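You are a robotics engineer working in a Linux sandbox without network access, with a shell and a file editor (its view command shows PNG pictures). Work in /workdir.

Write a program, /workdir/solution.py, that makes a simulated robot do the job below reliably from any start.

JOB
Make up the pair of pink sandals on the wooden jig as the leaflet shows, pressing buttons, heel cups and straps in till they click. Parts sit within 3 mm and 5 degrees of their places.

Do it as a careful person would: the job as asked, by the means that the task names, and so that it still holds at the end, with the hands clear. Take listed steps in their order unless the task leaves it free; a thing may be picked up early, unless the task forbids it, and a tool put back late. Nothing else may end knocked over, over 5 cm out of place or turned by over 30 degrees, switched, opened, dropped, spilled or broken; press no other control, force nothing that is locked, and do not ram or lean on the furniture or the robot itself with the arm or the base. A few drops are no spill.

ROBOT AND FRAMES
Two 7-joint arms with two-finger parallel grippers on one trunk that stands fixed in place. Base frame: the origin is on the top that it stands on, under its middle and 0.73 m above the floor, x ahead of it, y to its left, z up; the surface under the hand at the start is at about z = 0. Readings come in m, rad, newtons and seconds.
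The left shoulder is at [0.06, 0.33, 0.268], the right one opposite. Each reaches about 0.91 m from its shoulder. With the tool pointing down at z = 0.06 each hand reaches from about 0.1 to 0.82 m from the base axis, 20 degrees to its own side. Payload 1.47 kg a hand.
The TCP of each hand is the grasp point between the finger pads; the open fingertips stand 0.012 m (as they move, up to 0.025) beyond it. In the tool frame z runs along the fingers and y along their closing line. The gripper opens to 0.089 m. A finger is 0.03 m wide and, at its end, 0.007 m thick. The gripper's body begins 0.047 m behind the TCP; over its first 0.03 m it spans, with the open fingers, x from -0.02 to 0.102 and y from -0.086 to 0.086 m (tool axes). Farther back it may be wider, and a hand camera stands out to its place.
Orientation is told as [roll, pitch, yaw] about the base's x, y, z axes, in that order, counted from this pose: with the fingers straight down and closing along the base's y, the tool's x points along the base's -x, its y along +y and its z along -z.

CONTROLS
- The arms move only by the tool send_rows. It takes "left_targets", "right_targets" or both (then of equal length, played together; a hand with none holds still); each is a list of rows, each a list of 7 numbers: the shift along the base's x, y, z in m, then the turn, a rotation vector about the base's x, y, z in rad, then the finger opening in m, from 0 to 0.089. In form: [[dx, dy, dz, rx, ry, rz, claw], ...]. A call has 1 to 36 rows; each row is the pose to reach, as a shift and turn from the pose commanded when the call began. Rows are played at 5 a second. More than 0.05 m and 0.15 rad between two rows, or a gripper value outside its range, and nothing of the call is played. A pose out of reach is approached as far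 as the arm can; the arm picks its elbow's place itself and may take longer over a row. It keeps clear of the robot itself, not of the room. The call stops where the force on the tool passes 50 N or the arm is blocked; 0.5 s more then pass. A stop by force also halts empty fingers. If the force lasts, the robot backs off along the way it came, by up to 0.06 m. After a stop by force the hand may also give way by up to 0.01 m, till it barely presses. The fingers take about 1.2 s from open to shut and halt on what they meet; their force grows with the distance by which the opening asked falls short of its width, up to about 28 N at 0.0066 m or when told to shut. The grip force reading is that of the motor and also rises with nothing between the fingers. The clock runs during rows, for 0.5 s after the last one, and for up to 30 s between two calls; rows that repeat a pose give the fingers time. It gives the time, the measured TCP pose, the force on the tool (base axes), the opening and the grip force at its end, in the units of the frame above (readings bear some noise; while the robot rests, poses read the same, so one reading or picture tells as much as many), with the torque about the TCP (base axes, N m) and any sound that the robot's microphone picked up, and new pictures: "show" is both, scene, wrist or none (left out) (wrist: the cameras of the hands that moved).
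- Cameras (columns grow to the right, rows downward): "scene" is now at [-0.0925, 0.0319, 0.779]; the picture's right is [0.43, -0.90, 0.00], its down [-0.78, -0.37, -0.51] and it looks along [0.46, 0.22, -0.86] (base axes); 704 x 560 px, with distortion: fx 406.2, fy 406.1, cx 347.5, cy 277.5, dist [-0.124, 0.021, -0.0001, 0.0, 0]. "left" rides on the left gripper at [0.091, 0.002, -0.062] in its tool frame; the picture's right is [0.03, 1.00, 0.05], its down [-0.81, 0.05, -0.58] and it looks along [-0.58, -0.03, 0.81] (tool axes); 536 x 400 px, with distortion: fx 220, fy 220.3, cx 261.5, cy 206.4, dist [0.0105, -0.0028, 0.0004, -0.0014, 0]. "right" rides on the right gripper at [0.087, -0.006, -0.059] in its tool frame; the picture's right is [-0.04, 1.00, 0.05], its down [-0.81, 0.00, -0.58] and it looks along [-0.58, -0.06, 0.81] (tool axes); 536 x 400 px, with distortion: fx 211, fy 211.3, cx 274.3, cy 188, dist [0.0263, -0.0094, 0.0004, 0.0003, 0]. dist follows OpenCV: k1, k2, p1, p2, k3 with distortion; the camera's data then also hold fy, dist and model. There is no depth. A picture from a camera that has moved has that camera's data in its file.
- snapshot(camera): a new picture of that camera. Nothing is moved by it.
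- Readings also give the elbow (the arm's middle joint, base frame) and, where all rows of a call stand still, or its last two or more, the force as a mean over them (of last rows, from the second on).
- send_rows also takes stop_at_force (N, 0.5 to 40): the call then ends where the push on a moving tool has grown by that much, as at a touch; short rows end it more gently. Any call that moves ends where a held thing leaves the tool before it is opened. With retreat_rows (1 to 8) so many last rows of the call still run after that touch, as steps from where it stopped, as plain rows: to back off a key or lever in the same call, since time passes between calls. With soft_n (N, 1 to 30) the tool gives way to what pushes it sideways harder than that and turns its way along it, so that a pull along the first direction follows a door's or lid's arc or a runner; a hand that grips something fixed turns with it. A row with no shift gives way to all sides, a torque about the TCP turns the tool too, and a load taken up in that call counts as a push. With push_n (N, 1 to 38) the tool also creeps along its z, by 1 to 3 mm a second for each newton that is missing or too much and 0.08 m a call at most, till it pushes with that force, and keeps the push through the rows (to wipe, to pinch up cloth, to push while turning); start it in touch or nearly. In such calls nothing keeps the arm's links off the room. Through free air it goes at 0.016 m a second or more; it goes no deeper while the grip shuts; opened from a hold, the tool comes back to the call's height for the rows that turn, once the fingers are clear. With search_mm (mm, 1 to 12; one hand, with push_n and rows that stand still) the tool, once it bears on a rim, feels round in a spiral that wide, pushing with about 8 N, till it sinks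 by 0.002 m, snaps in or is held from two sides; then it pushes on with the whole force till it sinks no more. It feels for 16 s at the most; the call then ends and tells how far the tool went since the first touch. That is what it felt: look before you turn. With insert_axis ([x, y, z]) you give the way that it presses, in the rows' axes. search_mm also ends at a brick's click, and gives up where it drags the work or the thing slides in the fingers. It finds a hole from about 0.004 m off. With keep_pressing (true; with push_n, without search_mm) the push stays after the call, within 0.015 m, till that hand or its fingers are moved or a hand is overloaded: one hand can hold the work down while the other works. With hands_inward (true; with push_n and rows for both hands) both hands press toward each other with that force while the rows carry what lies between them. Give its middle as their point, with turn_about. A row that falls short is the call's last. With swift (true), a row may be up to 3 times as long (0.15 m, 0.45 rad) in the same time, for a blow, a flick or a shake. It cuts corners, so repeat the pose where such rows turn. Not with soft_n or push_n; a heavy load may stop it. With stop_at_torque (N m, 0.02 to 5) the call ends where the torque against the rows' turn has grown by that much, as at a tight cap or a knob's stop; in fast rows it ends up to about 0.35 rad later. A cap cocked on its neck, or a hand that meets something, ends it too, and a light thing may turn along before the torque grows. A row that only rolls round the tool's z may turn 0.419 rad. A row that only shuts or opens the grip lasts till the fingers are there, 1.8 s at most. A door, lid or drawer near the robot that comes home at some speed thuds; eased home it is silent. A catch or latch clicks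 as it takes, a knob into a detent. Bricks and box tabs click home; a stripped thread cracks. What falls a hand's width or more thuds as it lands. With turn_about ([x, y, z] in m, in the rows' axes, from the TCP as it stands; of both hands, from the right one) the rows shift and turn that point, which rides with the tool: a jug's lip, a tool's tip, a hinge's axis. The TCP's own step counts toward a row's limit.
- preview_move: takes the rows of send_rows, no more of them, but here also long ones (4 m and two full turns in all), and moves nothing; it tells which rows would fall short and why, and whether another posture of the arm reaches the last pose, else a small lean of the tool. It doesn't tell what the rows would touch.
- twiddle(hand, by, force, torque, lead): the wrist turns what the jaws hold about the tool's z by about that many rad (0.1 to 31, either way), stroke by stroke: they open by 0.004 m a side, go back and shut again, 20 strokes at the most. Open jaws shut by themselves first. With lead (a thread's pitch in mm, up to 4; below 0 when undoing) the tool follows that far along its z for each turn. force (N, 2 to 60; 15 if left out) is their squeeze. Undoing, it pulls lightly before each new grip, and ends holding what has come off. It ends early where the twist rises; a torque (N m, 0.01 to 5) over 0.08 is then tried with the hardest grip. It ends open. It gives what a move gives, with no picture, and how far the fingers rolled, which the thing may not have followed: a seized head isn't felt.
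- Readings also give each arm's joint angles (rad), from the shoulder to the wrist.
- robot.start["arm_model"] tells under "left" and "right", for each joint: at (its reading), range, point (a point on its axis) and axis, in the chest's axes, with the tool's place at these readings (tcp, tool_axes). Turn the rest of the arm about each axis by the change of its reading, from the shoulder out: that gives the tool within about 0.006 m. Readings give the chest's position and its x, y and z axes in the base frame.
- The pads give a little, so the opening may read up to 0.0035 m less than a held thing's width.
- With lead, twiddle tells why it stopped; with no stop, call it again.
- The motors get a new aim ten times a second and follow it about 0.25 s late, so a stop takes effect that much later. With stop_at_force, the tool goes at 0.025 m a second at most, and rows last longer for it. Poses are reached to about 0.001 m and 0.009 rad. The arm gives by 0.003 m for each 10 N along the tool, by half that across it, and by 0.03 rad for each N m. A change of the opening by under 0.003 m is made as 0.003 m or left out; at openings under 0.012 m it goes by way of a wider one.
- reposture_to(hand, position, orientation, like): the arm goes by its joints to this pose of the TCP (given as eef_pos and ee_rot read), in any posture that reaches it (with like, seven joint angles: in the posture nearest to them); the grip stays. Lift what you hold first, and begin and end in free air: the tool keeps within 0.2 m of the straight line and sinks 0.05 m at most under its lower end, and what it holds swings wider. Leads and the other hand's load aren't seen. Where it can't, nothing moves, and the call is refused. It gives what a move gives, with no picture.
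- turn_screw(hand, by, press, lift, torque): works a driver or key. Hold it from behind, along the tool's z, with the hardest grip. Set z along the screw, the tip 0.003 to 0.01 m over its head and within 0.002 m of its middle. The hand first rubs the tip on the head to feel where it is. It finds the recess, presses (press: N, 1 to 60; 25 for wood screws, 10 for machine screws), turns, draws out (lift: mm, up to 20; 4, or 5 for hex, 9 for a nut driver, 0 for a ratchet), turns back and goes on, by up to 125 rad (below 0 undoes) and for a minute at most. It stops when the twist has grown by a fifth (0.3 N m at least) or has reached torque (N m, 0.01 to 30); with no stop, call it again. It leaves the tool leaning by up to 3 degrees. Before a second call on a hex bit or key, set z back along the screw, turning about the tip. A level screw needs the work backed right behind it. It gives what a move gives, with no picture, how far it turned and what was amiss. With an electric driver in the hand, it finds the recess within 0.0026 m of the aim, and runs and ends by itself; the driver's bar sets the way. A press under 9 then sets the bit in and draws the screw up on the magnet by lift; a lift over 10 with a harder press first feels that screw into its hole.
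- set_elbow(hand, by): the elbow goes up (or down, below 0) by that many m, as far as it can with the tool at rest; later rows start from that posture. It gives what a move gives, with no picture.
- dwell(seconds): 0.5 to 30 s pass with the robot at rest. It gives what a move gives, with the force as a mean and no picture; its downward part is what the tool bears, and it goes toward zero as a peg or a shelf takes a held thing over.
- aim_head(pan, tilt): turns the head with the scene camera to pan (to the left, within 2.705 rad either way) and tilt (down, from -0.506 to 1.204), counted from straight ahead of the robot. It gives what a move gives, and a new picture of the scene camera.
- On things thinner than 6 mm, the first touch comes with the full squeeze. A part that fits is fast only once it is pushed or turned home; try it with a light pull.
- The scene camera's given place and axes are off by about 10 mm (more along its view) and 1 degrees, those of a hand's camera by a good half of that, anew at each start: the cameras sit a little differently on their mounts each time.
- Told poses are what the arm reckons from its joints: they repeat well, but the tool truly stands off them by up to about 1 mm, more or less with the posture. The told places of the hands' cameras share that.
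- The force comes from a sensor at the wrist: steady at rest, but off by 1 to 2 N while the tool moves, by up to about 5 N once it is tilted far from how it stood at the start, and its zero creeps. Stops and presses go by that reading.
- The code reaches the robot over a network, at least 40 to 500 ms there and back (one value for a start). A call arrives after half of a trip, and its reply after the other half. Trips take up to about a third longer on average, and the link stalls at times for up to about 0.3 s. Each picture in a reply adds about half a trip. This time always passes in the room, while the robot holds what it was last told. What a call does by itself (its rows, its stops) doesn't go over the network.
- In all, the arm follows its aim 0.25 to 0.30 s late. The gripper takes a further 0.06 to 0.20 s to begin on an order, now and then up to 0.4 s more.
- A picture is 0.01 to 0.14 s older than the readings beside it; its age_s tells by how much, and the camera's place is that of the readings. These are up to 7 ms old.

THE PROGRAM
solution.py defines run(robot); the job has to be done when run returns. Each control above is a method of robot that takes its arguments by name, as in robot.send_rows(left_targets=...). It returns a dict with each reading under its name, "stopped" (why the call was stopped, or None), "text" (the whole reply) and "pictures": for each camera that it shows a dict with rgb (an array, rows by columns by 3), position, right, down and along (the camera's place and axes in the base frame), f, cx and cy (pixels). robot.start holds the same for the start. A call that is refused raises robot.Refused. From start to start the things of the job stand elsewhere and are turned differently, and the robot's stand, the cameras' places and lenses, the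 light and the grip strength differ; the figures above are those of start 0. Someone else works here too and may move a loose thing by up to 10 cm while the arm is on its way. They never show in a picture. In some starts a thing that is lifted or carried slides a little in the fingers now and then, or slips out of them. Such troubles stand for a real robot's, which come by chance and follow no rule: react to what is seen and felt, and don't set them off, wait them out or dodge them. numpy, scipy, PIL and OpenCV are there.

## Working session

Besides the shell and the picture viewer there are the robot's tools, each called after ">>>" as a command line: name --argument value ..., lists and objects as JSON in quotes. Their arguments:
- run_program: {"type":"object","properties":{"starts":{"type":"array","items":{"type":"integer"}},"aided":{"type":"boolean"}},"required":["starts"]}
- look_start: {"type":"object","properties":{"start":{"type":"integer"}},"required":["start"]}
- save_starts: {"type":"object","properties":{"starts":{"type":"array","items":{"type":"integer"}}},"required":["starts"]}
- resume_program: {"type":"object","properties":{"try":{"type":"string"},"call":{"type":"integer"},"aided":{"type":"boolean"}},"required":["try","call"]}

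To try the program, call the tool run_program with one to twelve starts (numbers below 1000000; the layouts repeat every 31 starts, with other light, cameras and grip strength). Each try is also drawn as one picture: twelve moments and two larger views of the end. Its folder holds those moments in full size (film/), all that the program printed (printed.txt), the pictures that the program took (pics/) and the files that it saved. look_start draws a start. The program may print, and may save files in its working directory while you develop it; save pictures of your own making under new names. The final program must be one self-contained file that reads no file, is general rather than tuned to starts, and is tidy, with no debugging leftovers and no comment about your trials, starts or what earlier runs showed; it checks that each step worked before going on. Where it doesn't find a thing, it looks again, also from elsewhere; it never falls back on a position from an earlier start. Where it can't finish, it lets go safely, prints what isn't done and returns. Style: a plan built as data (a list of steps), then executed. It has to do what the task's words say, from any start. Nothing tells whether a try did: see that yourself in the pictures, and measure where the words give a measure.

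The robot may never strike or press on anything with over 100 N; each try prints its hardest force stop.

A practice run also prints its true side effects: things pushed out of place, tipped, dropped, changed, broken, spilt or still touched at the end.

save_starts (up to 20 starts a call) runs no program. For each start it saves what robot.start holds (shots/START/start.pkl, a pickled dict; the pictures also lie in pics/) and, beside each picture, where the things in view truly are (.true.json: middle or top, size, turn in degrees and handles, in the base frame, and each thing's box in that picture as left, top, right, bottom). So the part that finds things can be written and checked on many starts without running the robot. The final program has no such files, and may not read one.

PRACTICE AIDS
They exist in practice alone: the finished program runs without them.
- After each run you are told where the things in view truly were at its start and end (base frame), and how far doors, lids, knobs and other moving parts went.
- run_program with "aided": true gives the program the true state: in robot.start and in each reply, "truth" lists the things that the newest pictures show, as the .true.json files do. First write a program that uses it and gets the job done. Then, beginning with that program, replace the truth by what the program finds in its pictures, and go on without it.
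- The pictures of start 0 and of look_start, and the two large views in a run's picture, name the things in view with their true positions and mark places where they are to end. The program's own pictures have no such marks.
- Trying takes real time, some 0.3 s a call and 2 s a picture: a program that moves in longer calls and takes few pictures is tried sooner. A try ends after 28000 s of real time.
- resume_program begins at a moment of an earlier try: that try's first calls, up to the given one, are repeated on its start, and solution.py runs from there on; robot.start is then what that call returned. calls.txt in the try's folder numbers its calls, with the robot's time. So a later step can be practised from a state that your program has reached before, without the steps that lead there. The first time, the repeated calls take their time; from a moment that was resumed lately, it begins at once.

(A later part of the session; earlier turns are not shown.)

```bash
cd /workdir && cat src/70_work.py
```

```text
# ---------------------------------------------------------------- getting about and looking

# Places of a hand from which the whole bench is seen: bearing from the arm's stand (degrees), distance
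# from it (m), the hand's turn against that bearing and its lean (degrees).
LOOKOUTS = {"right": [(50, .38, 320, 15), (15, .32, 250, 30), (20, .34, 170, 25), (30, .38, 100, 30), (25, .3, 35, 15)],
            "left": [(45, .4, 325, 10), (15, .42, 320, 20), (-20, .42, 290, 5), (20, .42, 220, 30),
                     (45, .36, 160, 25), (35, .4, 100, 20), (30, .36, 40, 15)]}
CRUISING_HEIGHT = 0.32
SQUEEZES = {"outsole": 11 * MM, "footbed": 6 * MM}  # these soles are soft: a harder grip would narrow their holes
# First guesses of how far a part has slid between the fingers, in mm along the tool's x and z.
SLIDES = (0, 0), (6, 0), (-6, 0), (12, 0), (-12, 0), (0, 5), (0, -5), (0, -10)


def cheapest_path(costs, first, last):
    """The cheapest chain of neighbouring cells from one cell of an array to another."""
    cells = np.argwhere(np.ones_like(costs))
    a, b = KDTree(cells).query_pairs(1.8, output_type="ndarray").T
    steps = norm(cells[a] - cells[b], axis=1) * (costs.flat[a] + costs.flat[b])
    first, *path = (np.ravel_multi_index(cell, costs.shape) for cell in (first, last))
    before = sparse.csgraph.dijkstra(sparse.csr_matrix((steps, (a, b)), (costs.size,) * 2), False, first, True)[1]
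    while path[-1] != first:
        path.append(before[path[-1]])
    return tuple(cells[path[::-1]].T)


class Hold:
    """A part in the fingers; grip is the tool's pose in the part's frame."""

    def __init__(self, arm, part, width):
        self.arm, self.part, self.width = arm, part, width
        self.origin, self.losses, self.soft = part.pose, arm.losses, part.kind in SQUEEZES and width > 0.01
        self.grip = self.anchor = inv(part.pose) @ arm.pose

    @property
    def kept(self):
        """Whether the fingers, as far as they can feel, still hold the part."""
        filled = self.soft or max(self.width - 5 * MM, 1.2 * MM) < self.arm.opening < self.width + 3 * MM
        return filled and self.arm.squeeze > 0.6 and self.arm.losses == self.losses

    def measure(self, view):
        """Finds in the hand's picture how the part sits in the fingers, where it may have slid."""
        def fit(grip, x, z, slack):
            guess = view.tool @ frame((x * MM, 0, z * MM)) @ inv(grip)
            return Fit([view], part.shape, guess, scale, (*slack, 0.02 * (part.kind != "button"), 0),
                       screens=[apply(view.tool, view.hand.points)[view.hand.faces]], axes=view.tool[:3, :3])

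        part = self.part
        if not self.kept:
            raise Setback(f"the {part.kind} has left the fingers")
        free, view.free = view.free, view.filled  # the part shows in front of the fingers, too
        scale = part.scale * (1 - self.soft * (1 - self.arm.opening / self.width) * self.anchor[:3, 1] ** 2)
        steady = fit(self.anchor, 0, 0, (.0007, .001, .0004, .01, .015))
        slid = max((fit(self.grip, *slide, (.003, .001, .002, .02, .08)) for slide in SLIDES), key=lambda f: f.score)
        skins = np.array([apply(pose, part.shape.skin * scale) for pose in (steady.pose, slid.pose)])
        pixels, way = (np.median(norm(after - before, axis=1)) for before, after in (view.project(skins), skins / MM))
        note("held", part.kind, steady.score, slid.score, gap(inv(view.tool) @ steady.pose, inv(self.anchor)) * 1000)
        if slid.score > max(steady.score + 0.12, FAINT) and pixels > 1.5 + 0.4 * way:  # not just along the line of sight
            note("! slid", part.kind, steady.score, slid.score, gap(inv(view.tool) @ slid.pose, inv(self.anchor)) * 1000)
            self.anchor, steady = inv(slid.pose) @ view.tool, slid
        self.grip, part.pose = inv(steady.pose) @ view.tool, steady.pose
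        view.free = free * ~cover(view, [part])

    def overhang(self, relief, pose):
        """How far over this pose the part has to stay for the hand to keep off what lies under it."""
        fingers, body = (apply(pose @ self.grip, points) for points in hand_points(self.width))
        return max(relief.sunk(fingers, SNUG), relief.sunk(body, SNUG) + 4 * MM)


class Scout:
    """Takes the hands safely about the bench, and finds things on it."""

    def __init__(self, robot):
        self.robot, self.arms = robot, [Arm(robot, name) for name in ("left", "right")]
        self.bench = self.hold = self.busy = None
        self.surveys = 0

    def route(self, arm, curve):
        """Legs along a curve of poses, drawn in and lifted as the things on the bench demand."""
        if self.bench is None:
            curve[:, 2, 3] = curve[:, 2, 3].clip(CRUISING_HEIGHT - 0.01)
            return [curve]
        part, points = None, np.vstack(hand_points(arm.opening) + hand_points(arm.claw))
        if self.hold:
            part = self.hold.part
            points = np.vstack([points, apply(inv(self.hold.grip), part.shape.skin[::5] * part.scale)])
        pulls, lifts = np.arange(-6, 16) * 0.016, np.arange(20) * 0.016
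        poses = np.tile(curve[:, None, None], (1, len(pulls), len(lifts), 1, 1))
        inward = unit((arm.shoulder - poses[..., :3, 3] + 0.1 * poses[..., :3, 2]) * (1, 1, 0))
        poses[..., :3, 3] += inward * pulls[:, None, None] + Z * lifts[:, None]
        swept = points @ poses[:, :, 0, :3, :3].swapaxes(2, 3) + poses[:, :, :1, :3, 3]
        relief = Relief(self.bench, part)
        wide, near = (relief.sunk(swept, margin)[..., None] - lifts for margin in (WIDE, NEAR))
        costs = np.interp(wide, (-0.035, -0.012, 0.02), (1, 4, 12)) + np.interp(near, (-0.008, 0, 0.1), (0, 100, 900))
        costs += np.interp(arm.intrusion(swept), (-0.05, -0.008, 0.01), (0, 3, 200))[..., None]
        costs += (4 * arm.strain(poses)).clip(0, 300)
        if self.hold:
            costs += 15 * self.bench.hazards[*np.moveaxis(self.bench.grid.cells(poses[..., :3, 3]), -1, 0)]
        path = cheapest_path(costs, (0, 6, 0), (len(curve) - 1, 6, 0))
        return np.split(poses[path], np.flatnonzero(wide[path][:-1] > -0.015) + 1)

    def follow(self, arm, goal, joints):
        """Takes a route to the goal that the arm can follow; tells whether there was one."""
        for _ in range(8 * (joints is not None)):
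            arm.raise_elbow()
            routes = (self.route(arm, curve) for curve in arm.curves(goal, joints))
            routes = (legs for legs in routes if flipped(joints) or not arm.would_flip(legs))
            if not (legs := next((legs for legs in routes if arm.can_follow(*legs)), None)):
                break
            note("route", np.vstack(legs)[:, 2, 3].max(), self.hold and self.hold.part.kind, arm.sag(arm.joints))
            if arm.cruise(legs, 0.03 if self.hold else 0.045):
                return flipped(joints) or not flipped(arm.joints)
        return False

    def travel(self, arm, goal):
        """Brings a hand to the goal; where that takes another posture, the arm changes it high over the bench."""
        joints = arm.posture(goal)
        if joints is None:
            raise Setback(f"a pose is beyond the {arm.name} arm's reach")
        if not self.follow(arm, goal, joints):
            here, there = (arm.aloft(pose, CRUISING_HEIGHT + 0.02) for pose in (arm.pose, goal))
            posture = arm.solve(there, joints)
            if posture is None or not self.follow(arm, here, arm.solve(here, arm.joints)):
                raise Setback(f"the {arm.name} arm finds no way up")
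            arm.swing(there, posture)
            if not self.follow(arm, goal, joints):
                raise Setback(f"the {arm.name} arm finds no way down")

    def park(self, arm):
        """Takes a hand up and aside, but no farther from the jig than the other hand needs."""
        side = np.sign(arm.shoulder[1])
        aside = 0.75 - side * (arm.shoulder - self.bench.jig.middle)[1] if self.bench else 0
        roll = (bearing(-arm.pose[:3, 0]) - bearing(arm.pose[:3, 3] - arm.shoulder)) / DEG % 360
        heading = side * np.interp(aside, (0, 0.26), (0, 45))
        self.travel(arm, arm.lookout(heading, 0.36, np.clip(roll, 50, 310), 0, CRUISING_HEIGHT))

    def go(self, arm, goal):
        """Brings a hand to the goal, with the other one out of the way."""
        if self.busy is not arm:
            self.park(self.arms[arm is self.arms[0]])
            self.busy = arm
        self.travel(arm, goal)

    def look_at(self, place, distance, count):
        """Pictures of a place from different sides."""
        relief, hand, options, views = Relief(self.bench), np.vstack(hand_points(WIDE_OPEN)), [], []
        for arm, yaw, lean in itertools.product(self.arms, np.arange(0, 360, 30) * DEG, np.array([35, 15, -10]) * DEG):
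            tool = arm.facing(place, distance, yaw, lean)
            eye = apply(tool, arm.mount[:3, 3])
            clear = relief.sunk(apply(tool, hand), WIDE) < -0.02 and arm.intrusion(apply(tool, hand)) < -0.04
            if clear and arm.strain(tool) < 0.55 and relief.sunk(np.linspace(eye, place, 30)[:20], NEAR) < 0:
                options.append((arm, tool, unit(eye - place)))
        while options and len(views) < count:
            efforts = [arm.strain(tool) + 0.3 * norm(gap(tool, arm.pose)) + 0.7 * (arm is not self.busy) + tool[2, 2]
                       for arm, tool, _ in options]
            arm, tool, side = options.pop(np.argmin(efforts))
            try:
                self.go(arm, tool)
            except Setback:
                continue
            arm.move(claw=WIDE_OPEN)
            views.append(arm.look())
            options = [option for option in options if option[2] @ side < np.cos(30 * DEG)]
        return views

    def survey(self):
        """Looks over the whole bench, calibrates the cameras and takes stock."""
        views, aside = [], (0, 12, -12)[self.surveys % 3]
        self.surveys += 1
        for arm in self.arms[::-1]:
            for heading, *rest in LOOKOUTS[arm.name]:
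                self.go(arm, arm.lookout(heading + aside, *rest, CRUISING_HEIGHT))
                arm.move(claw=WIDE_OPEN)
                views.append(arm.look())
        self.take_in(views)
        places = [part.middle for part in self.bench.parts if part.kind in UPPERS or part.score < 0.65]
        places = np.array(places + [self.bench.jig.middle])
        while len(places):
            near = norm(places - places[places[:, 1].argmax()], axis=1) < 0.16
            views += self.look_at(places[near].mean(0), 0.23, 2)
            places = places[~near]
        self.take_in(views)

    def take_in(self, views):
        spots = calibrate(self.arms, views)
        fitted = [part for part in self.bench.parts if part.seat] if self.bench else []
        bench = Bench(self.bench.jig if fitted else find_jig(views, *WORK_AREA, spots), fitted)
        bench.take_stock(views, *WORK_AREA)
        bench.chart(views, self.arms)
        self.bench = bench
        note("stock", bench.table, bench.scale * 175, bench.missing, [(p.kind, round(p.score, 2)) for p in bench.parts if p.score < .6])

    def seek(self, part):
        """Looks for a part that isn't where it was thought to be, first around that place."""
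        if part in self.bench.parts:
            self.bench.parts.remove(part)
        place, views = np.r_[part.middle[:2], self.bench.table + 0.015], []
        for distance, reach in ((0.22, 0.2), (0.34, 0.4)):
            views += self.look_at(place, distance, 3)
            if len(views) > 1:
                self.bench.take_stock(views, place[:2] - reach, place[:2] + reach)
            if (part.kind, part.side) not in self.bench.missing:
                return


# ---------------------------------------------------------------- the work

Seat = namedtuple("Seat", "kind sandal base place")  # the place is in mm, in the frame of the base

# How high over its seat, in mm, each kind of part first meets it.
LEADS = {"outsole": PIN_HEIGHT, "midsole": 28, "footbed": 15.3, "button": 6.5, **dict.fromkeys(UPPERS, TAB_DEPTH)}
# The offsets, in mm, at which a part is offered to its seat till it goes in.
FEELERS = (0, 0), (-1, 0), (1, 0), (0, -1), (0, 1), (-2.2, 0), (2.2, 0)
# How each snapping part is pressed: the fingers' opening and the spot between their tips, in mm.
PRESSES = {"button": (0, (0, 0, 9.7)), "heel cup": (34, (13, 0, 31.8)),
           **{kind: (0, (0, 0, strap["top"])) for kind, strap in STRAPS.items()}}


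class Maker(Scout):
    """Fits the parts."""

    def __init__(self, robot):
        super().__init__(robot)
        self.mishaps, self.strays, self.offers, self.silences = [], [], Counter(), Counter()

    def astray(self, part, news):
        """A setback after which the part has to be looked for."""
        self.strays.append(part)
        return Setback(f"the {part.kind} {news}")

    def base(self, seat):
        return next(part for part in self.bench.parts + [self.bench.jig]
                    if part.kind == seat.base and part.side in (0, seat.sandal))

    def pose_of(self, seat):
        return self.base(seat).pose @ frame(np.multiply(seat.place, (1, seat.sandal, 1)) * MM * self.bench.scale)

    def misfit(self, part, seat):
        """How far a part's farthest point is off the seat; sideways, where the jig leaves play, it counts half."""
        points = part.shape.solid * part.scale
        return min(norm((apply(pose, points) - apply(self.pose_of(seat), points)) * (.5, .5, 1), axis=1).max()
                   for pose in twins(part, part.pose, 15))

    def choose(self, seat):
        """A loose part for the seat: one that lies on the jig, or else the one farthest toward its side."""
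        for last in (False, True):
            loose = [part for part in self.bench.parts
                     if part.kind == seat.kind and part.side in (0, seat.sandal) and not part.seat]
            if loose:
                return max(loose, key=lambda part: (self.bench.on_jig(part), part.middle[1] * seat.sandal))
            if not last:
                self.survey()
        raise Setback(f"no loose {seat.kind} is to be seen")

    def place(self, seat):
        """Brings a part onto its seat."""
        part = self.choose(seat)
        for _ in range(5):
            if self.misfit(part, seat) < 3 * MM:
                part.seat = seat
                return
            planner = Planner(self.bench, self.arms, part, self.mishaps)
            transfer = planner.transfer(self.pose_of(seat))
            failures = sum(norm(tool[:3, 3] - part.middle) < 0.08 for _, tool in self.mishaps)
            if (not transfer or failures % 4 == 3) and (stroke := planner.stroke()):
                self.slide(part, stroke)
                raise self.astray(part, "had to be pushed into the open")
            if not transfer:
                raise self.astray(part, "leaves no room for a grip")
            note("transfer", part.kind, transfer.arm.name, transfer.final, transfer.cost, part.middle, transfer.target[:3, 3], transfer.width,
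                 np.arccos(-(transfer.pose @ transfer.grip)[2, 2]) / DEG, np.arccos(-(transfer.target @ transfer.grip)[2, 2] * .9999999) / DEG)
            self.mishaps.append((transfer.arm, transfer.pose @ transfer.grip))
            self.pick(part, transfer)
            self.mishaps.pop()
            if transfer.final:
                self.insert(seat, inv(self.pose_of(seat)) @ transfer.target)
                return
            self.set_down(transfer.target)
        raise Setback(f"the {part.kind} didn't come to lie as needed")

    def verify(self, arm, part, least, slack=1):
        """Checks in a new picture that the part is about where it is thought to be, and measures it."""
        if not self.bench.confirm([arm.look()], part, least, slack):
            raise self.astray(part, "wasn't where it was expected")

    def slide(self, part, stroke):
        """Pushes the part gently over the bench with the closed fingers."""
        arm, first, last, _ = stroke
        self.mishaps.append((arm, first))
        arm.claw = WIDE_OPEN / 2
        self.go(arm, raised(first, HOVER))
        self.verify(arm, part, LIKELY)
        arm.move(claw=0)
        arm.move(first, last, pace=0.005, stop_at_force=5)
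        note("! stroke", first[:3, 3], last[:3, 3], arm.pose[:3, 3], first[2, 2], arm.force)
        part.pose = nudged(part.pose, gap(arm.pose, first) * (.5, .5, 0, 0, 0, 0))
        arm.move(nudged(arm.pose, 0.1 * gap(first, arm.pose)), raised(arm.pose, HOVER), pace=0.01)

    def pick(self, part, transfer):
        arm, part.pose = transfer.arm, transfer.pose
        arm.claw = min(transfer.width + 0.03, WIDE_OPEN) if transfer.width > 0.021 else WIDE_OPEN
        self.go(arm, raised(part.pose @ transfer.grip, HOVER))
        self.verify(arm, part, LIKELY)
        tool = part.pose @ transfer.grip
        if not arm.can_follow(tool):
            raise Setback(f"the {arm.name} arm can't get down to the {part.kind}")
        arm.move(claw=transfer.width + 2 * PLAY)
        arm.move(raised(tool, HOVER), raised(tool, 0.02), pace=0.02)
        arm.move(tool, pace=0.005, stop_at_force=6)
        note("down", gap(arm.pose, tool) * 1000, arm.force)
        if norm(gap(arm.pose, tool)[:3]) > 3 * MM:
            raise self.astray(part, "or something beside it stopped the fingers")
        arm.move(claw=transfer.width - SQUEEZES.get(part.kind, 8 * MM))
        arm.move()
        note("grip", transfer.width * 1000, arm.opening * 1000, arm.force)
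        self.hold = Hold(arm, part, transfer.width)
        if not self.hold.kept:
            raise Setback(f"the fingers didn't close on the {part.kind}")
        self.carry(raised(arm.pose, 0.012), pace=0.006)
        self.carry(raised(tool, 0.035))
        self.hold.measure(arm.look())

    def carry(self, *legs, pace=0.015):
        if not self.hold.arm.move(*legs, pace=pace):
            raise Setback(self.hold.arm.stopped)

    def release(self):
        """Opens the fingers, lifts them off and notes where the part was left."""
        hold, arm, self.hold = self.hold, self.hold.arm, None
        hold.part.pose = arm.pose @ inv(hold.grip)
        arm.move(arm.pose)
        arm.move(claw=hold.width + 2 * PLAY)
        arm.move(raised(arm.pose, 0.012), raised(arm.pose, 0.05), pace=0.012, rest=1)

    def set_down(self, pose):
        """Puts the held part down on the bare top in this pose."""
        hold, arm = self.hold, self.hold.arm
        self.go(arm, raised(pose @ hold.grip, 0.035))
        hold.measure(arm.look())
        tool, lowest = pose @ hold.grip, max(hold.overhang(Relief(self.bench, hold.part), pose), -2 * MM)
        self.carry(raised(tool, lowest + 0.009))
        arm.move(raised(tool, lowest), pace=0.0015, stop_at_force=3)
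        note("set", lowest * 1000, gap(arm.pose, tool) * 1000, arm.force)
        self.release()
        hold.part.pose = pose
        self.verify(arm, hold.part, LIKELY)

    def over(self, seat, twist, height, aside=(0, 0)):
        """The tool's pose that holds the part over the seat; twist is the part's pose against the seat's own."""
        return raised(self.pose_of(seat) @ frame(np.r_[aside, 0] * MM) @ twist @ self.hold.grip, height)

    def sight(self, seat, twist):
        """Measures the seat past the held part; a sole hides it, so it is looked at from both sides."""
        hold, arm, base, views = self.hold, self.hold.arm, self.base(seat), []
        asides = [self.over(seat, twist, 0.06, (0, 80 * side * seat.sandal)) for side in SIDES]
        for tool in asides if seat.kind in SOLES else [self.over(seat, twist, 0.033)]:
            if arm.posture(tool) is not None:
                self.go(arm, tool)
                views.append(arm.look())
                hold.measure(views[-1])
        bare = base.seat and not any(part.seat and self.base(part.seat) is base for part in self.bench.parts)
        if not self.bench.confirm(views, base, FAINT, 0.4) and bare:
            raise self.astray(base, "isn't to be seen on its seat")

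    def offer(self, seat, twist, aside):
        """Lowers the held part toward the seat, a little aside of it; tells whether it went in."""
        hold, arm, part = self.hold, self.hold.arm, self.hold.part
        lead, sole = LEADS[part.kind] * MM * part.scale, part.kind in SOLES
        start = self.over(seat, twist, lead + 0.004)
        self.carry(at_height(start, max(arm.pose[2, 3], start[2, 3])), start)
        hold.measure(view := arm.look())
        if not sole:
            self.bench.confirm([view], self.base(seat), LIKELY, 0.2)
        lowest = max(-MM if sole else 1.5 * MM, hold.overhang(Relief(self.bench, part), self.pose_of(seat) @ twist))
        if lowest > lead - 3.5 * MM:
            raise Setback(f"the {part.kind} has slid too deep between the fingers")
        arm.settle(nudged(self.over(seat, twist, lead + 0.0025, aside), arm.yielding(-Z)))
        feet, height = np.array([(x * MM * sole, 0, 0) for x, _ in DOWELS]), lead
        for _ in range(3):
            way = self.over(seat, twist, lowest)[2, 3] - arm.pose[2, 3]
            through = arm.move(arm.shifted(Z * way), pace=0.002, stop_at_force=4 if hold.soft else 7)
            if sole:
                hold.measure(arm.look())
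            before, height = height, apply(inv(self.pose_of(seat)) @ arm.pose @ inv(hold.grip), feet)[:, 2].max()
            note("push", part.kind, lowest * 1000, height * 1000, gap(arm.pose, self.over(seat, twist, 0))[:3] * 1000, arm.force)
            if through or not lowest + 2.2 * MM < height < before - MM:
                break
        return height < max(lowest + 2.2 * MM, lead - 6 * MM) or not hold.kept

    def insert(self, seat, twist):
        """Sets the held part on the seat, and checks it there."""
        arm, part, clicks = self.hold.arm, self.hold.part, self.hold.arm.clicks
        self.sight(seat, twist)
        for number in range(len(FEELERS)):
            self.offers[seat] += number > 0
            aside = FEELERS[self.offers[seat] % len(FEELERS) if number else 0]
            if self.offer(seat, twist, aside) or arm.clicks > clicks:
                break
            note("! miss", part.kind, aside)
        else:
            raise Setback(f"the {part.kind} didn't go onto its seat")
        self.release()
        part.clicked = arm.clicks > clicks
        if part.kind in SOLES:
            part.pose = nudged(part.pose, gap(self.pose_of(seat), part.pose) * (0, 0, 0, 1, 1, 0))
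        self.verify(arm, part, FAINT, 3)
        note("seated", self.misfit(part, seat) * 1000, gap(part.pose, self.pose_of(seat) @ twist) * 1000)
        if self.misfit(part, seat) > (3 if part.kind in SOLES else 4.5) * MM:
            raise self.astray(part, "doesn't sit on its seat")
        part.seat = seat

    def press(self, seat):
        """Presses the part on the seat with the fingertips, harder and harder, till it clicks."""
        part, (opening, spot) = self.bench.on(seat), PRESSES[seat.kind]
        opening, spot = opening * MM * part.scale, np.array(spot) * MM * part.scale
        options = [(arm, pose @ frame(spot + Z * fingertip(opening), rot(Z * yaw) @ DOWN))
                   for arm in self.arms for pose in twins(part, self.pose_of(seat)) for yaw in (0, np.pi)]
        options.sort(key=lambda option: norm(gap(option[1], option[0].pose)) + option[0].strain(option[1]))
        for arm, touch in options:
            if all(arm.posture(raised(touch, height)) is not None for height in (0.015, -0.015)):
                break
        arm.claw = opening
        self.go(arm, raised(touch, 0.015))
        arm.move(claw=opening, rest=2)
        arm.settle(raised(touch, 0.005))
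        zero, clicks = arm.force[2], arm.clicks
        arm.dab(arm.shifted(Z * (touch[2, 3] + MM - arm.pose[2, 3]), 34))
        note("dab", arm.clicks - clicks)
        for force in (32, 38, 43):
            if arm.clicks == clicks:
                way = min(touch[2, 3] + MM - arm.pose[2, 3], 0) * (arm.force[2] - zero < 5)
                arm.move(arm.shifted(Z * way, max(force + zero - arm.force[2], 0)), pace=0.007)
                note("press", gap(arm.pose, touch)[:3] * 1000, arm.force - Z * zero)
        self.silences[seat] += arm.clicks == clicks and arm.pose[2, 3] < touch[2, 3] + MM
        part.clicked = arm.clicks > clicks or self.silences[seat] > 2
        if not arm.move(raised(touch, 0.002), raised(touch, 0.02)):
            arm.move(raised(touch, 0.02))
        if not part.clicked:
            raise self.astray(part, "didn't click")
        part.pose = min(twins(part, self.pose_of(seat)), key=lambda pose: norm(pose - part.pose))

    def put_back(self):
        if self.hold and self.hold.kept:
            self.set_down(self.hold.origin)

    def let_go(self):
        """Frees the working hand, with anything that it still holds lowered till it touches."""
        arm = self.busy
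        if self.hold:
            if self.hold.kept:
                arm.move(at_height(arm.pose, self.bench.table + 0.03), pace=0.004, stop_at_force=3)
            self.strays.append(self.hold.part)
            self.release()
        elif arm and arm.pose[2, 3] < 0.07:
            arm.move(raised(arm.pose, 0.05), pace=0.015)

    def seek_strays(self):
        while self.strays:
            self.seek(self.strays.pop())
```

```bash
cd /workdir && cat src/20_arm.py src/90_run.py src/00_head.py
```

```text
# ---------------------------------------------------------------- arms

DOWN = np.diag([-1.0, 1.0, -1.0])
WRIST = 0.247  # from the TCP back to the wrist's knuckle
SAG = 0.05  # how far the elbow may sink on the way
GIVE = 0.27 * MM  # how far the wrist yields to each newton along the tool
JOINT_GIVE = np.array([0.75, 0.8, 1.6, 1.6, 1.6, 1, 0]) * 1e-3  # how far the joints yield to each newton metre


class Setback(Exception):
    """An action did not go as it should; the step is begun again from a fresh look."""


def flipped(joints):
    """Whether the wrist is turned over, so that it bulges out beyond the hand."""
    return joints[5] < 0 and abs(joints[4]) > np.pi / 2


def plain(joints):
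    """Of the two sets of shoulder angles for one posture, that with the upper arm less rolled."""
    other = np.r_[wrapped(joints[:3] * (1, -1, 1) + (np.pi, 0, np.pi)), joints[3:]]
    return other if abs(joints[2]) > np.pi / 2 else joints


class Arm:
    """One arm with its camera. Poses are true ones: the readings, corrected by the calibration."""

    def __init__(self, robot, name):
        self.robot, self.name = robot, name
        start = robot.start
        chest = frame(start["chest position"], np.array(start["chest axes"]).T)
        model = start["arm_model"][name]
        self.zero, self.limits = np.array(model["at"]), np.array(model["range"]).T + [[0.07], [-0.07]]
        self.pivots, self.axes = apply(chest, model["point"]), unit(model["axis"] @ chest[:3, :3].T)
        self.home = chest @ frame(model["tcp"], rot(rotvec(np.array(model["tool_axes"]).T)))
        self.shoulder = self.pivots[0]
        self.joint_errors, self.gains = np.zeros(7), np.ones(3, np.float32)
        self.clicks = self.losses = self.free_readings = 0
        self.read(start)
        self.aim, self.claw = self.told, min(self.opening, WIDE_OPEN)
        self.mount = self.told_mount = inv(self.told) @ told_camera(start["pictures"][name])

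    def read(self, reply):
        self.joints = np.array(reply[self.name + "_joint angles"])
        turn = Rotation.from_euler("xyz", reply[self.name + "_ee_rot"]).as_matrix()
        self.told = frame(reply[self.name + "_eef_pos"], turn @ DOWN)
        self.opening, self.squeeze = reply[self.name + "_width"], reply[self.name + "_gripper_force"]
        self.force = np.array(reply[self.name + "_ft_force"])
        self.stopped = reply["stopped"] or ("the arm fell short" if "out of reach" in reply["text"] else None)
        self.clicks += any(sound in str(reply.get("heard")) for sound in ("snap", "click"))
        self.losses += "left the tool" in str(self.stopped)

    @property
    def pose(self):
        return nudged(self.told, self.chain(self.joints)[2] @ self.joint_errors)

    def chain(self, joints):
        """The tool's pose, the joints' places and the Jacobian at these joint angles."""
        turn, shift, pivots, axes = np.eye(3), np.zeros(3), np.zeros((7, 3)), np.zeros((7, 3))
        for k in range(7):
            pivots[k], axes[k] = turn @ self.pivots[k] + shift, turn @ self.axes[k]
            turn = turn @ rot(self.axes[k] * (joints[k] - self.zero[k]))
            shift = pivots[k] - turn @ self.pivots[k]
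        tool = frame(shift, turn) @ self.home
        return tool, pivots, np.r_[np.cross(axes, tool[:3, 3] - pivots).T, axes.T]

    def solve(self, goal, joints):
        """Joint angles for the goal, found from the given ones with the elbow kept up; or None."""
        low, high = self.limits
        joints = np.clip(plain(joints), low, high)
        for count in range(40):
            tool, _, jacobian = self.chain(joints)
            weights = np.array([1, 1, 1, .2, .2, .2])
            error, jacobian = gap(goal, tool) * weights, jacobian * weights[:, None]
            wish = -0.5 * joints[2] * np.eye(7)[2] * (count < 20)
            for _ in range(2):
                step = wish + jacobian.T @ np.linalg.solve(jacobian @ jacobian.T + 1e-4 * np.eye(6),
                                                           error - jacobian @ wish)
                held = ((joints <= low) & (step < 0)) | ((joints >= high) & (step > 0))
                jacobian[:, held] = 0
            if abs(step).max() < 0.002:
                break
            joints = np.clip(joints + step * min(1, 0.5 / abs(step).max()), low, high)
        return joints if norm(error) < 0.001 else None

    def strain(self, tools):
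        """A rough cost of each tool pose: the arm stretched or folded, or the wrist near the end of its roll."""
        axis = tools[..., :3, 2]
        knuckle = tools[..., :3, 3] - WRIST * axis - self.shoulder
        outward = unit(knuckle * (1, 1, 0))
        outward = unit(outward - axis * (outward * axis).sum(-1, keepdims=True))
        stretch, roll = norm(knuckle - 0.076 * outward, axis=-1), (tools[..., :3, 0] * outward).sum(-1)
        return (np.interp(stretch, (0.182, 0.26, 0.56, 0.655), (0.6, 0, 0, 0.6), np.inf, np.inf)
                + np.interp(roll, (-0.98, -0.85), (0.6, 0)))

    def intrusion(self, points):
        """For each set of points on this hand, how deep the deepest lies in the head's post or an arm's stand."""
        other_arm = self.shoulder[:2] * (1, -1), np.interp(points[..., 2], (0.1, 0.18), (0.065, 0.125))
        posts = (self.shoulder[:2], 0.065), ((0, 0), 0.06), other_arm
        return np.max([(radius - norm(points[..., :2] - place, axis=-1)).max(-1) for place, radius in posts], 0)

    def posture(self, goal):
        """Comfortable joint angles for the goal, or None."""
        if np.isinf(self.strain(goal)):
            return None
        heading = bearing(apply(goal, -Z * WRIST) - self.shoulder)
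        seed = np.array([heading * self.axes[0, 2], 0.2, 0, 2, 0, 1.2, 0])
        roll = wrapped(bearing(goal[:3, 0]) - bearing(self.chain(seed)[0][:3, 0]))
        roll *= np.sign(self.chain(seed)[2][5, 6])
        rolls = [roll] if abs(roll) < 2.2 else [roll, roll - np.sign(roll) * 2 * np.pi]
        found = [self.solve(goal, np.r_[seed[:6], roll]) for roll in rolls]
        found = [q for q in found if q is not None and q[3] > 0.62 and abs(q[4]) < 2.2 and not flipped(q)]
        return min(found, key=lambda q: abs(q[2]) + 0.06 * abs(q[6] - self.joints[6]), default=None)

    def curves(self, goal, joints):
        """Two ways to the goal: level, with the tool turning about the vertical, and the way of the joints."""
        if (start := self.solve(self.pose, self.joints)) is None:
            start = plain(self.joints)
        count = int(max(abs(joints - start).max() / 0.08, norm(gap(goal, self.pose)[:3]) / 0.016)) + 3
        jointed = np.array([self.pose] + [self.chain(q)[0] for q in np.linspace(start, joints, count)[1:-1]] + [goal])
        yaw = sum(gap(b, a)[5] for a, b in itertools.pairwise(jointed))
        *_, sine, cosine = Rotation.from_rotvec(gap(goal, self.pose)[3:]).as_quat()
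        yaw += wrapped(2 * np.arctan2(sine, cosine) - yaw)
        tilt, level = rotvec(rot(-Z * yaw) @ goal[:3, :3] @ self.pose[:3, :3].T), jointed.copy()
        level[:, :3, :3] = [rot(Z * yaw * share) @ rot(tilt * share) for share in np.linspace(0, 1, count)]
        level[:, :3, :3] @= self.pose[:3, :3]
        level[:, :3, 3] += WRIST * (level - jointed)[:, :3, 2]
        level[:, 2, 3] = np.linspace(self.pose[2, 3], goal[2, 3], count)
        return level, jointed

    def aims(self, legs, pace):
        """Aims at even steps along each leg, which is a pose to go straight to or a curve of poses."""
        error = self.chain(self.joints)[2] @ self.joint_errors
        aims = [self.aim]
        for leg in legs:
            knots = [aims[-1]] + [nudged(pose, -error) for pose in np.reshape(leg, (-1, 4, 4))]
            steps = np.array([gap(b, a) for a, b in itertools.pairwise(knots)])
            lengths = np.maximum(norm(steps[:, :3], axis=1) / pace, norm(steps[:, 3:], axis=1) / 0.145) + 1e-6
            ends = np.r_[0, np.cumsum(lengths)]
            for station in np.linspace(0, ends[-1], int(ends[-1]) + 2)[1:]:
                k = np.searchsorted(ends, station) - 1
                aims.append(nudged(knots[k], steps[k] * (station - ends[k]) / lengths[k]))
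        return aims[1:] or aims

    def rows(self, aims):
        """The aims as the robot takes them; turns count on beyond a half turn."""
        rows, last = [], np.zeros(3)
        for aim in aims:
            shift, turn = np.split(gap(aim, self.aim), 2)
            last = turn - 2 * np.pi * unit(turn) * (norm(turn - last) > np.pi)
            rows.append([*shift.tolist(), *last.tolist(), self.claw])
        return {self.name + "_targets": rows}

    def move(self, *legs, claw=None, pace=0.048, rest=0, **options):
        """Moves along the legs, then stands for rest rows; tells whether it got through without a stop."""
        if claw is not None:
            self.claw = float(np.clip(claw, 0, WIDE_OPEN))
        aims = self.aims(legs, pace)
        return self.play(aims + aims[-1:] * rest, **options)

    def play(self, aims, **options):
        for first in range(0, len(aims), 36):
            batch = aims[first:first + 36]
            self.read(self.robot.send_rows(**self.rows(batch), **options))
            self.track(batch[-1])
            if self.stopped:
                return False
        return True

    def track(self, aim):
        """Keeps up with the commanded pose, which the robot doesn't tell: a mean of where the free tool stands."""
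        lag = gap(self.told, aim)
        if self.stopped or norm((lag - self.yielding(self.force))[:3]) > 0.006:
            self.aim, self.free_readings = nudged(self.told, -self.yielding(self.force)), 0
        elif norm(self.force) < 3:
            self.free_readings += 1
            self.aim = nudged(aim, lag / min(self.free_readings, 5))
        else:
            self.aim = aim

    def yielding(self, force):
        """The step by which the tool gives way to a force."""
        jacobian, axis = self.chain(self.joints)[2], self.told[:3, 2]
        return jacobian @ (JOINT_GIVE * (force @ jacobian[:3])) + np.r_[GIVE * (force @ axis) * axis, 0, 0, 0]

    def shifted(self, by, push=0):
        """A leg that moves the commanded pose by a vector, and then on so as to push down so many newtons harder."""
        goal = nudged(self.aim, gap(self.pose, self.told) + np.r_[by, 0, 0, 0])
        return [goal, nudged(goal, self.yielding(-Z * push))]

    def dab(self, leg):
        """Goes along the leg and, after a moment, straight back."""
        aims = self.aims([leg], 0.012)
        self.play([*aims, aims[-1], self.aim])

    def settle(self, goal):
        """Goes to a goal close by, and makes up for what the joints fall short of it sideways."""
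        through = self.move(goal, pace=0.01)
        for _ in range(3):
            miss = gap(goal, self.pose)[:3] * (1, 1, 0)
            through = through and (norm(miss) < 0.4 * MM or self.move(self.shifted(0.8 * miss)))
        if not through:
            raise Setback(self.stopped)

    def sag(self, joints):
        """How far the elbow is below the highest place that it could swing to."""
        pivots = self.chain(joints)[1] - self.shoulder
        line = unit(pivots[5])
        spoke = pivots[3] - line * (pivots[3] @ line)
        return norm(spoke) * norm(line[:2]) - spoke[2]

    def raise_elbow(self):
        if (sag := self.sag(self.joints)) > SAG / 2:
            self.read(self.robot.set_elbow(hand=self.name, by=float(sag)))
            self.track(self.aim)

    def course(self, aims):
        """The postures in which the arm will come to the aims, one after the other."""
        joints, postures = self.joints, []
        for aim in aims:
            for _ in range(2):
                tool, _, jacobian = self.chain(joints)
                joints = joints + np.linalg.pinv(jacobian, 1e-3) @ gap(aim, tool)
            postures.append(joints)
        return postures

    def cruise(self, legs, pace):
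        """Goes along the legs till the elbow, which drifts on the way, needs raising; tells whether it arrived."""
        aims, limit = self.aims(legs, pace), self.sag(self.joints) + SAG
        count = next((k for k, joints in enumerate(self.course(aims), 1) if self.sag(joints) > limit), len(aims))
        if not self.play(aims[:count]):
            raise Setback(self.stopped)
        return count == len(aims)

    def can_follow(self, *legs):
        aims = self.aims(legs, 0.048)
        return "fall short" not in self.robot.preview_move(**self.rows(aims[::-(len(aims) // 36 + 1)][::-1]))["text"]

    def would_flip(self, legs):
        return flipped(self.course(self.aims(legs, 0.048))[-1])

    def swing(self, goal, joints):
        """Goes to the goal by the joints, into the posture nearest to the given one."""
        angles = Rotation.from_matrix(goal[:3, :3] @ DOWN).as_euler("xyz")
        self.read(self.robot.reposture_to(hand=self.name, position=goal[:3, 3].tolist(),
                                          orientation=angles.tolist(), like=joints.tolist()))
        self.aim, self.free_readings = goal, 2

    def lookout(self, heading, distance, turn, lean, height):
        """A tool pose by its place about the arm's stand; angles are in degrees."""
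        place = self.shoulder * (1, 1, 0) + rot(Z * heading * DEG) @ (distance, 0, height)
        return frame(place, rot(Z * (heading + turn) * DEG) @ rot(Y * lean * DEG) @ DOWN)

    def aloft(self, pose, height):
        """The pose lifted to a height, upright, and at an easy distance from the arm's stand."""
        place = self.shoulder + 0.36 * unit((apply(pose, -0.2 * Z) - self.shoulder) * (1, 1, 0))
        return at_height(frame(place, levelling(-pose[:3, 2]) @ pose[:3, :3]), height)

    def facing(self, target, distance, yaw, lean):
        """The tool pose in which the camera looks at the target, leaning from straight down toward yaw."""
        axis = self.mount[:3, 2]
        turn = rot(Z * yaw) @ rot(Y * (np.arctan2(-axis[0], axis[2]) - lean)) @ DOWN
        return frame(target - turn @ apply(self.mount, Z * distance), turn)

    def look(self):
        return View(self, self.robot.snapshot(camera=self.name)["pictures"][self.name])


# ---------------------------------------------------------------- the plan

Step = namedtuple("Step", "action seat")

# The leaflet, picture by picture: the part, the layers that it goes on, and its places on the left sandal.
LEAFLET = [("outsole", ["jig"], [(0, SANDAL_OFFSET)]),
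           ("midsole", ["outsole"], [(0, 0)]),
           ("footbed", ["outsole", "midsole"], [(0, 0)]),
           ("button", ["footbed"], DOWELS),
           ("heel cup", ["footbed"], DOWELS[:1]),
           ("buckle strap", ["footbed"], [STRAPS["buckle strap"]["at"]]),
           ("flower strap", ["footbed"], [STRAPS["flower strap"]["at"]])]
PLAN = [Step(action, Seat(kind, sandal, layers[0], (*place, sum(THICKNESS[layer] for layer in layers))))
        for kind, layers, places in LEAFLET for sandal in SIDES for place in places
        for action in (["place"] if kind in SOLES else ["place", "press"])]
ATTEMPTS = 10


def describe(step):
    return f"{step.action} the {step.seat.kind} of the {'left' if step.seat.sandal == LEFT else 'right'} sandal"


def open_steps(bench):
    """The steps of the plan that are still to do."""
    parts = {part.seat: part for part in bench.parts} if bench else {}
    return [step for step in PLAN if step.seat not in parts or (step.action == "press" and not parts[step.seat].clicked)]


def run(robot):
    maker, attempts = Maker(robot), Counter()

    def attempt(action, *arguments):
        try:
            action(*arguments)
        except (Setback, robot.Refused, ValueError, IndexError, cv2.error) as setback:
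            print(f"Setback: {setback}")
            return False
        return True

    while (steps := open_steps(maker.bench)) and attempts[steps[0]] < ATTEMPTS:
        attempts[steps[0]] += 1
        note("=====", describe(steps[0]))
        if maker.bench is None:
            attempt(maker.survey)
        elif not attempt(getattr(maker, steps[0].action), steps[0].seat):
            for remedy in (maker.put_back, maker.let_go, maker.seek_strays):
                attempt(remedy)
    for arm in maker.arms:
        attempt(maker.park, arm)
    print("Not done: " + "; ".join(map(describe, steps)) if steps else "Both sandals are made up.")
"""Makes up the pair of pink sandals on the wooden jig.

The hand cameras are calibrated from a survey of the bench. Every part is then found by fitting its
shape to the pictures, measured again in the fingers, set on its seat, checked there and, if it
snaps, pressed till it clicks. A part that can't go straight to its seat, because it lies on its
side or beyond the reach of a hand, is first put down on a free spot and taken anew.
"""
import functools
import itertools
from collections import Counter, namedtuple

import cv2
import numpy as np
from scipy import fft, ndimage, sparse
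from scipy.spatial import KDTree
from scipy.spatial.transform import Rotation

MM, DEG = 0.001, np.pi / 180
X, Y, Z = np.eye(3)
norm = np.linalg.norm


# ---------------------------------------------------------------- poses (4 x 4 matrices)

def rot(vector):
    return cv2.Rodrigues(np.array(vector, float))[0]


def rotvec(matrix):
    return Rotation.from_matrix(matrix[:3, :3]).as_rotvec()


def frame(place=(0, 0, 0), axes=np.eye(3)):
    pose = np.eye(4)
    pose[:3, :3], pose[:3, 3] = axes, place
    return pose


def inv(pose):
    return frame(-pose[:3, :3].T @ pose[:3, 3], pose[:3, :3].T)


def apply(pose, points):
    return np.asarray(points) @ pose[:3, :3].T + pose[:3, 3]


def nudged(pose, step):
    """The pose shifted by step[:3] and turned about its origin by step[3:], in base axes."""
    return frame(pose[:3, 3] + step[:3], rot(step[3:6]) @ pose[:3, :3])


def gap(goal, pose):
    """The step that nudges pose into goal."""
    return np.r_[goal[:3, 3] - pose[:3, 3], rotvec(goal[:3, :3] @ pose[:3, :3].T)]


def raised(pose, height):
    return frame(pose[:3, 3] + Z * height, pose[:3, :3])


def at_height(pose, height):
    return raised(pose, height - pose[2, 3])


def unit(vectors):
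    return vectors / np.maximum(norm(vectors, axis=-1, keepdims=True), 1e-12)


def levelling(up):
    """The shortest turn that makes this direction vertical."""
    axis = np.cross(up, Z)
    return rot((unit(axis) if norm(axis) > 1e-6 else Y) * np.arctan2(norm(axis), up[2]))


def bearing(vector):
    return np.arctan2(vector[1], vector[0])


def wrapped(angle):
    return (angle + np.pi) % (2 * np.pi) - np.pi
```

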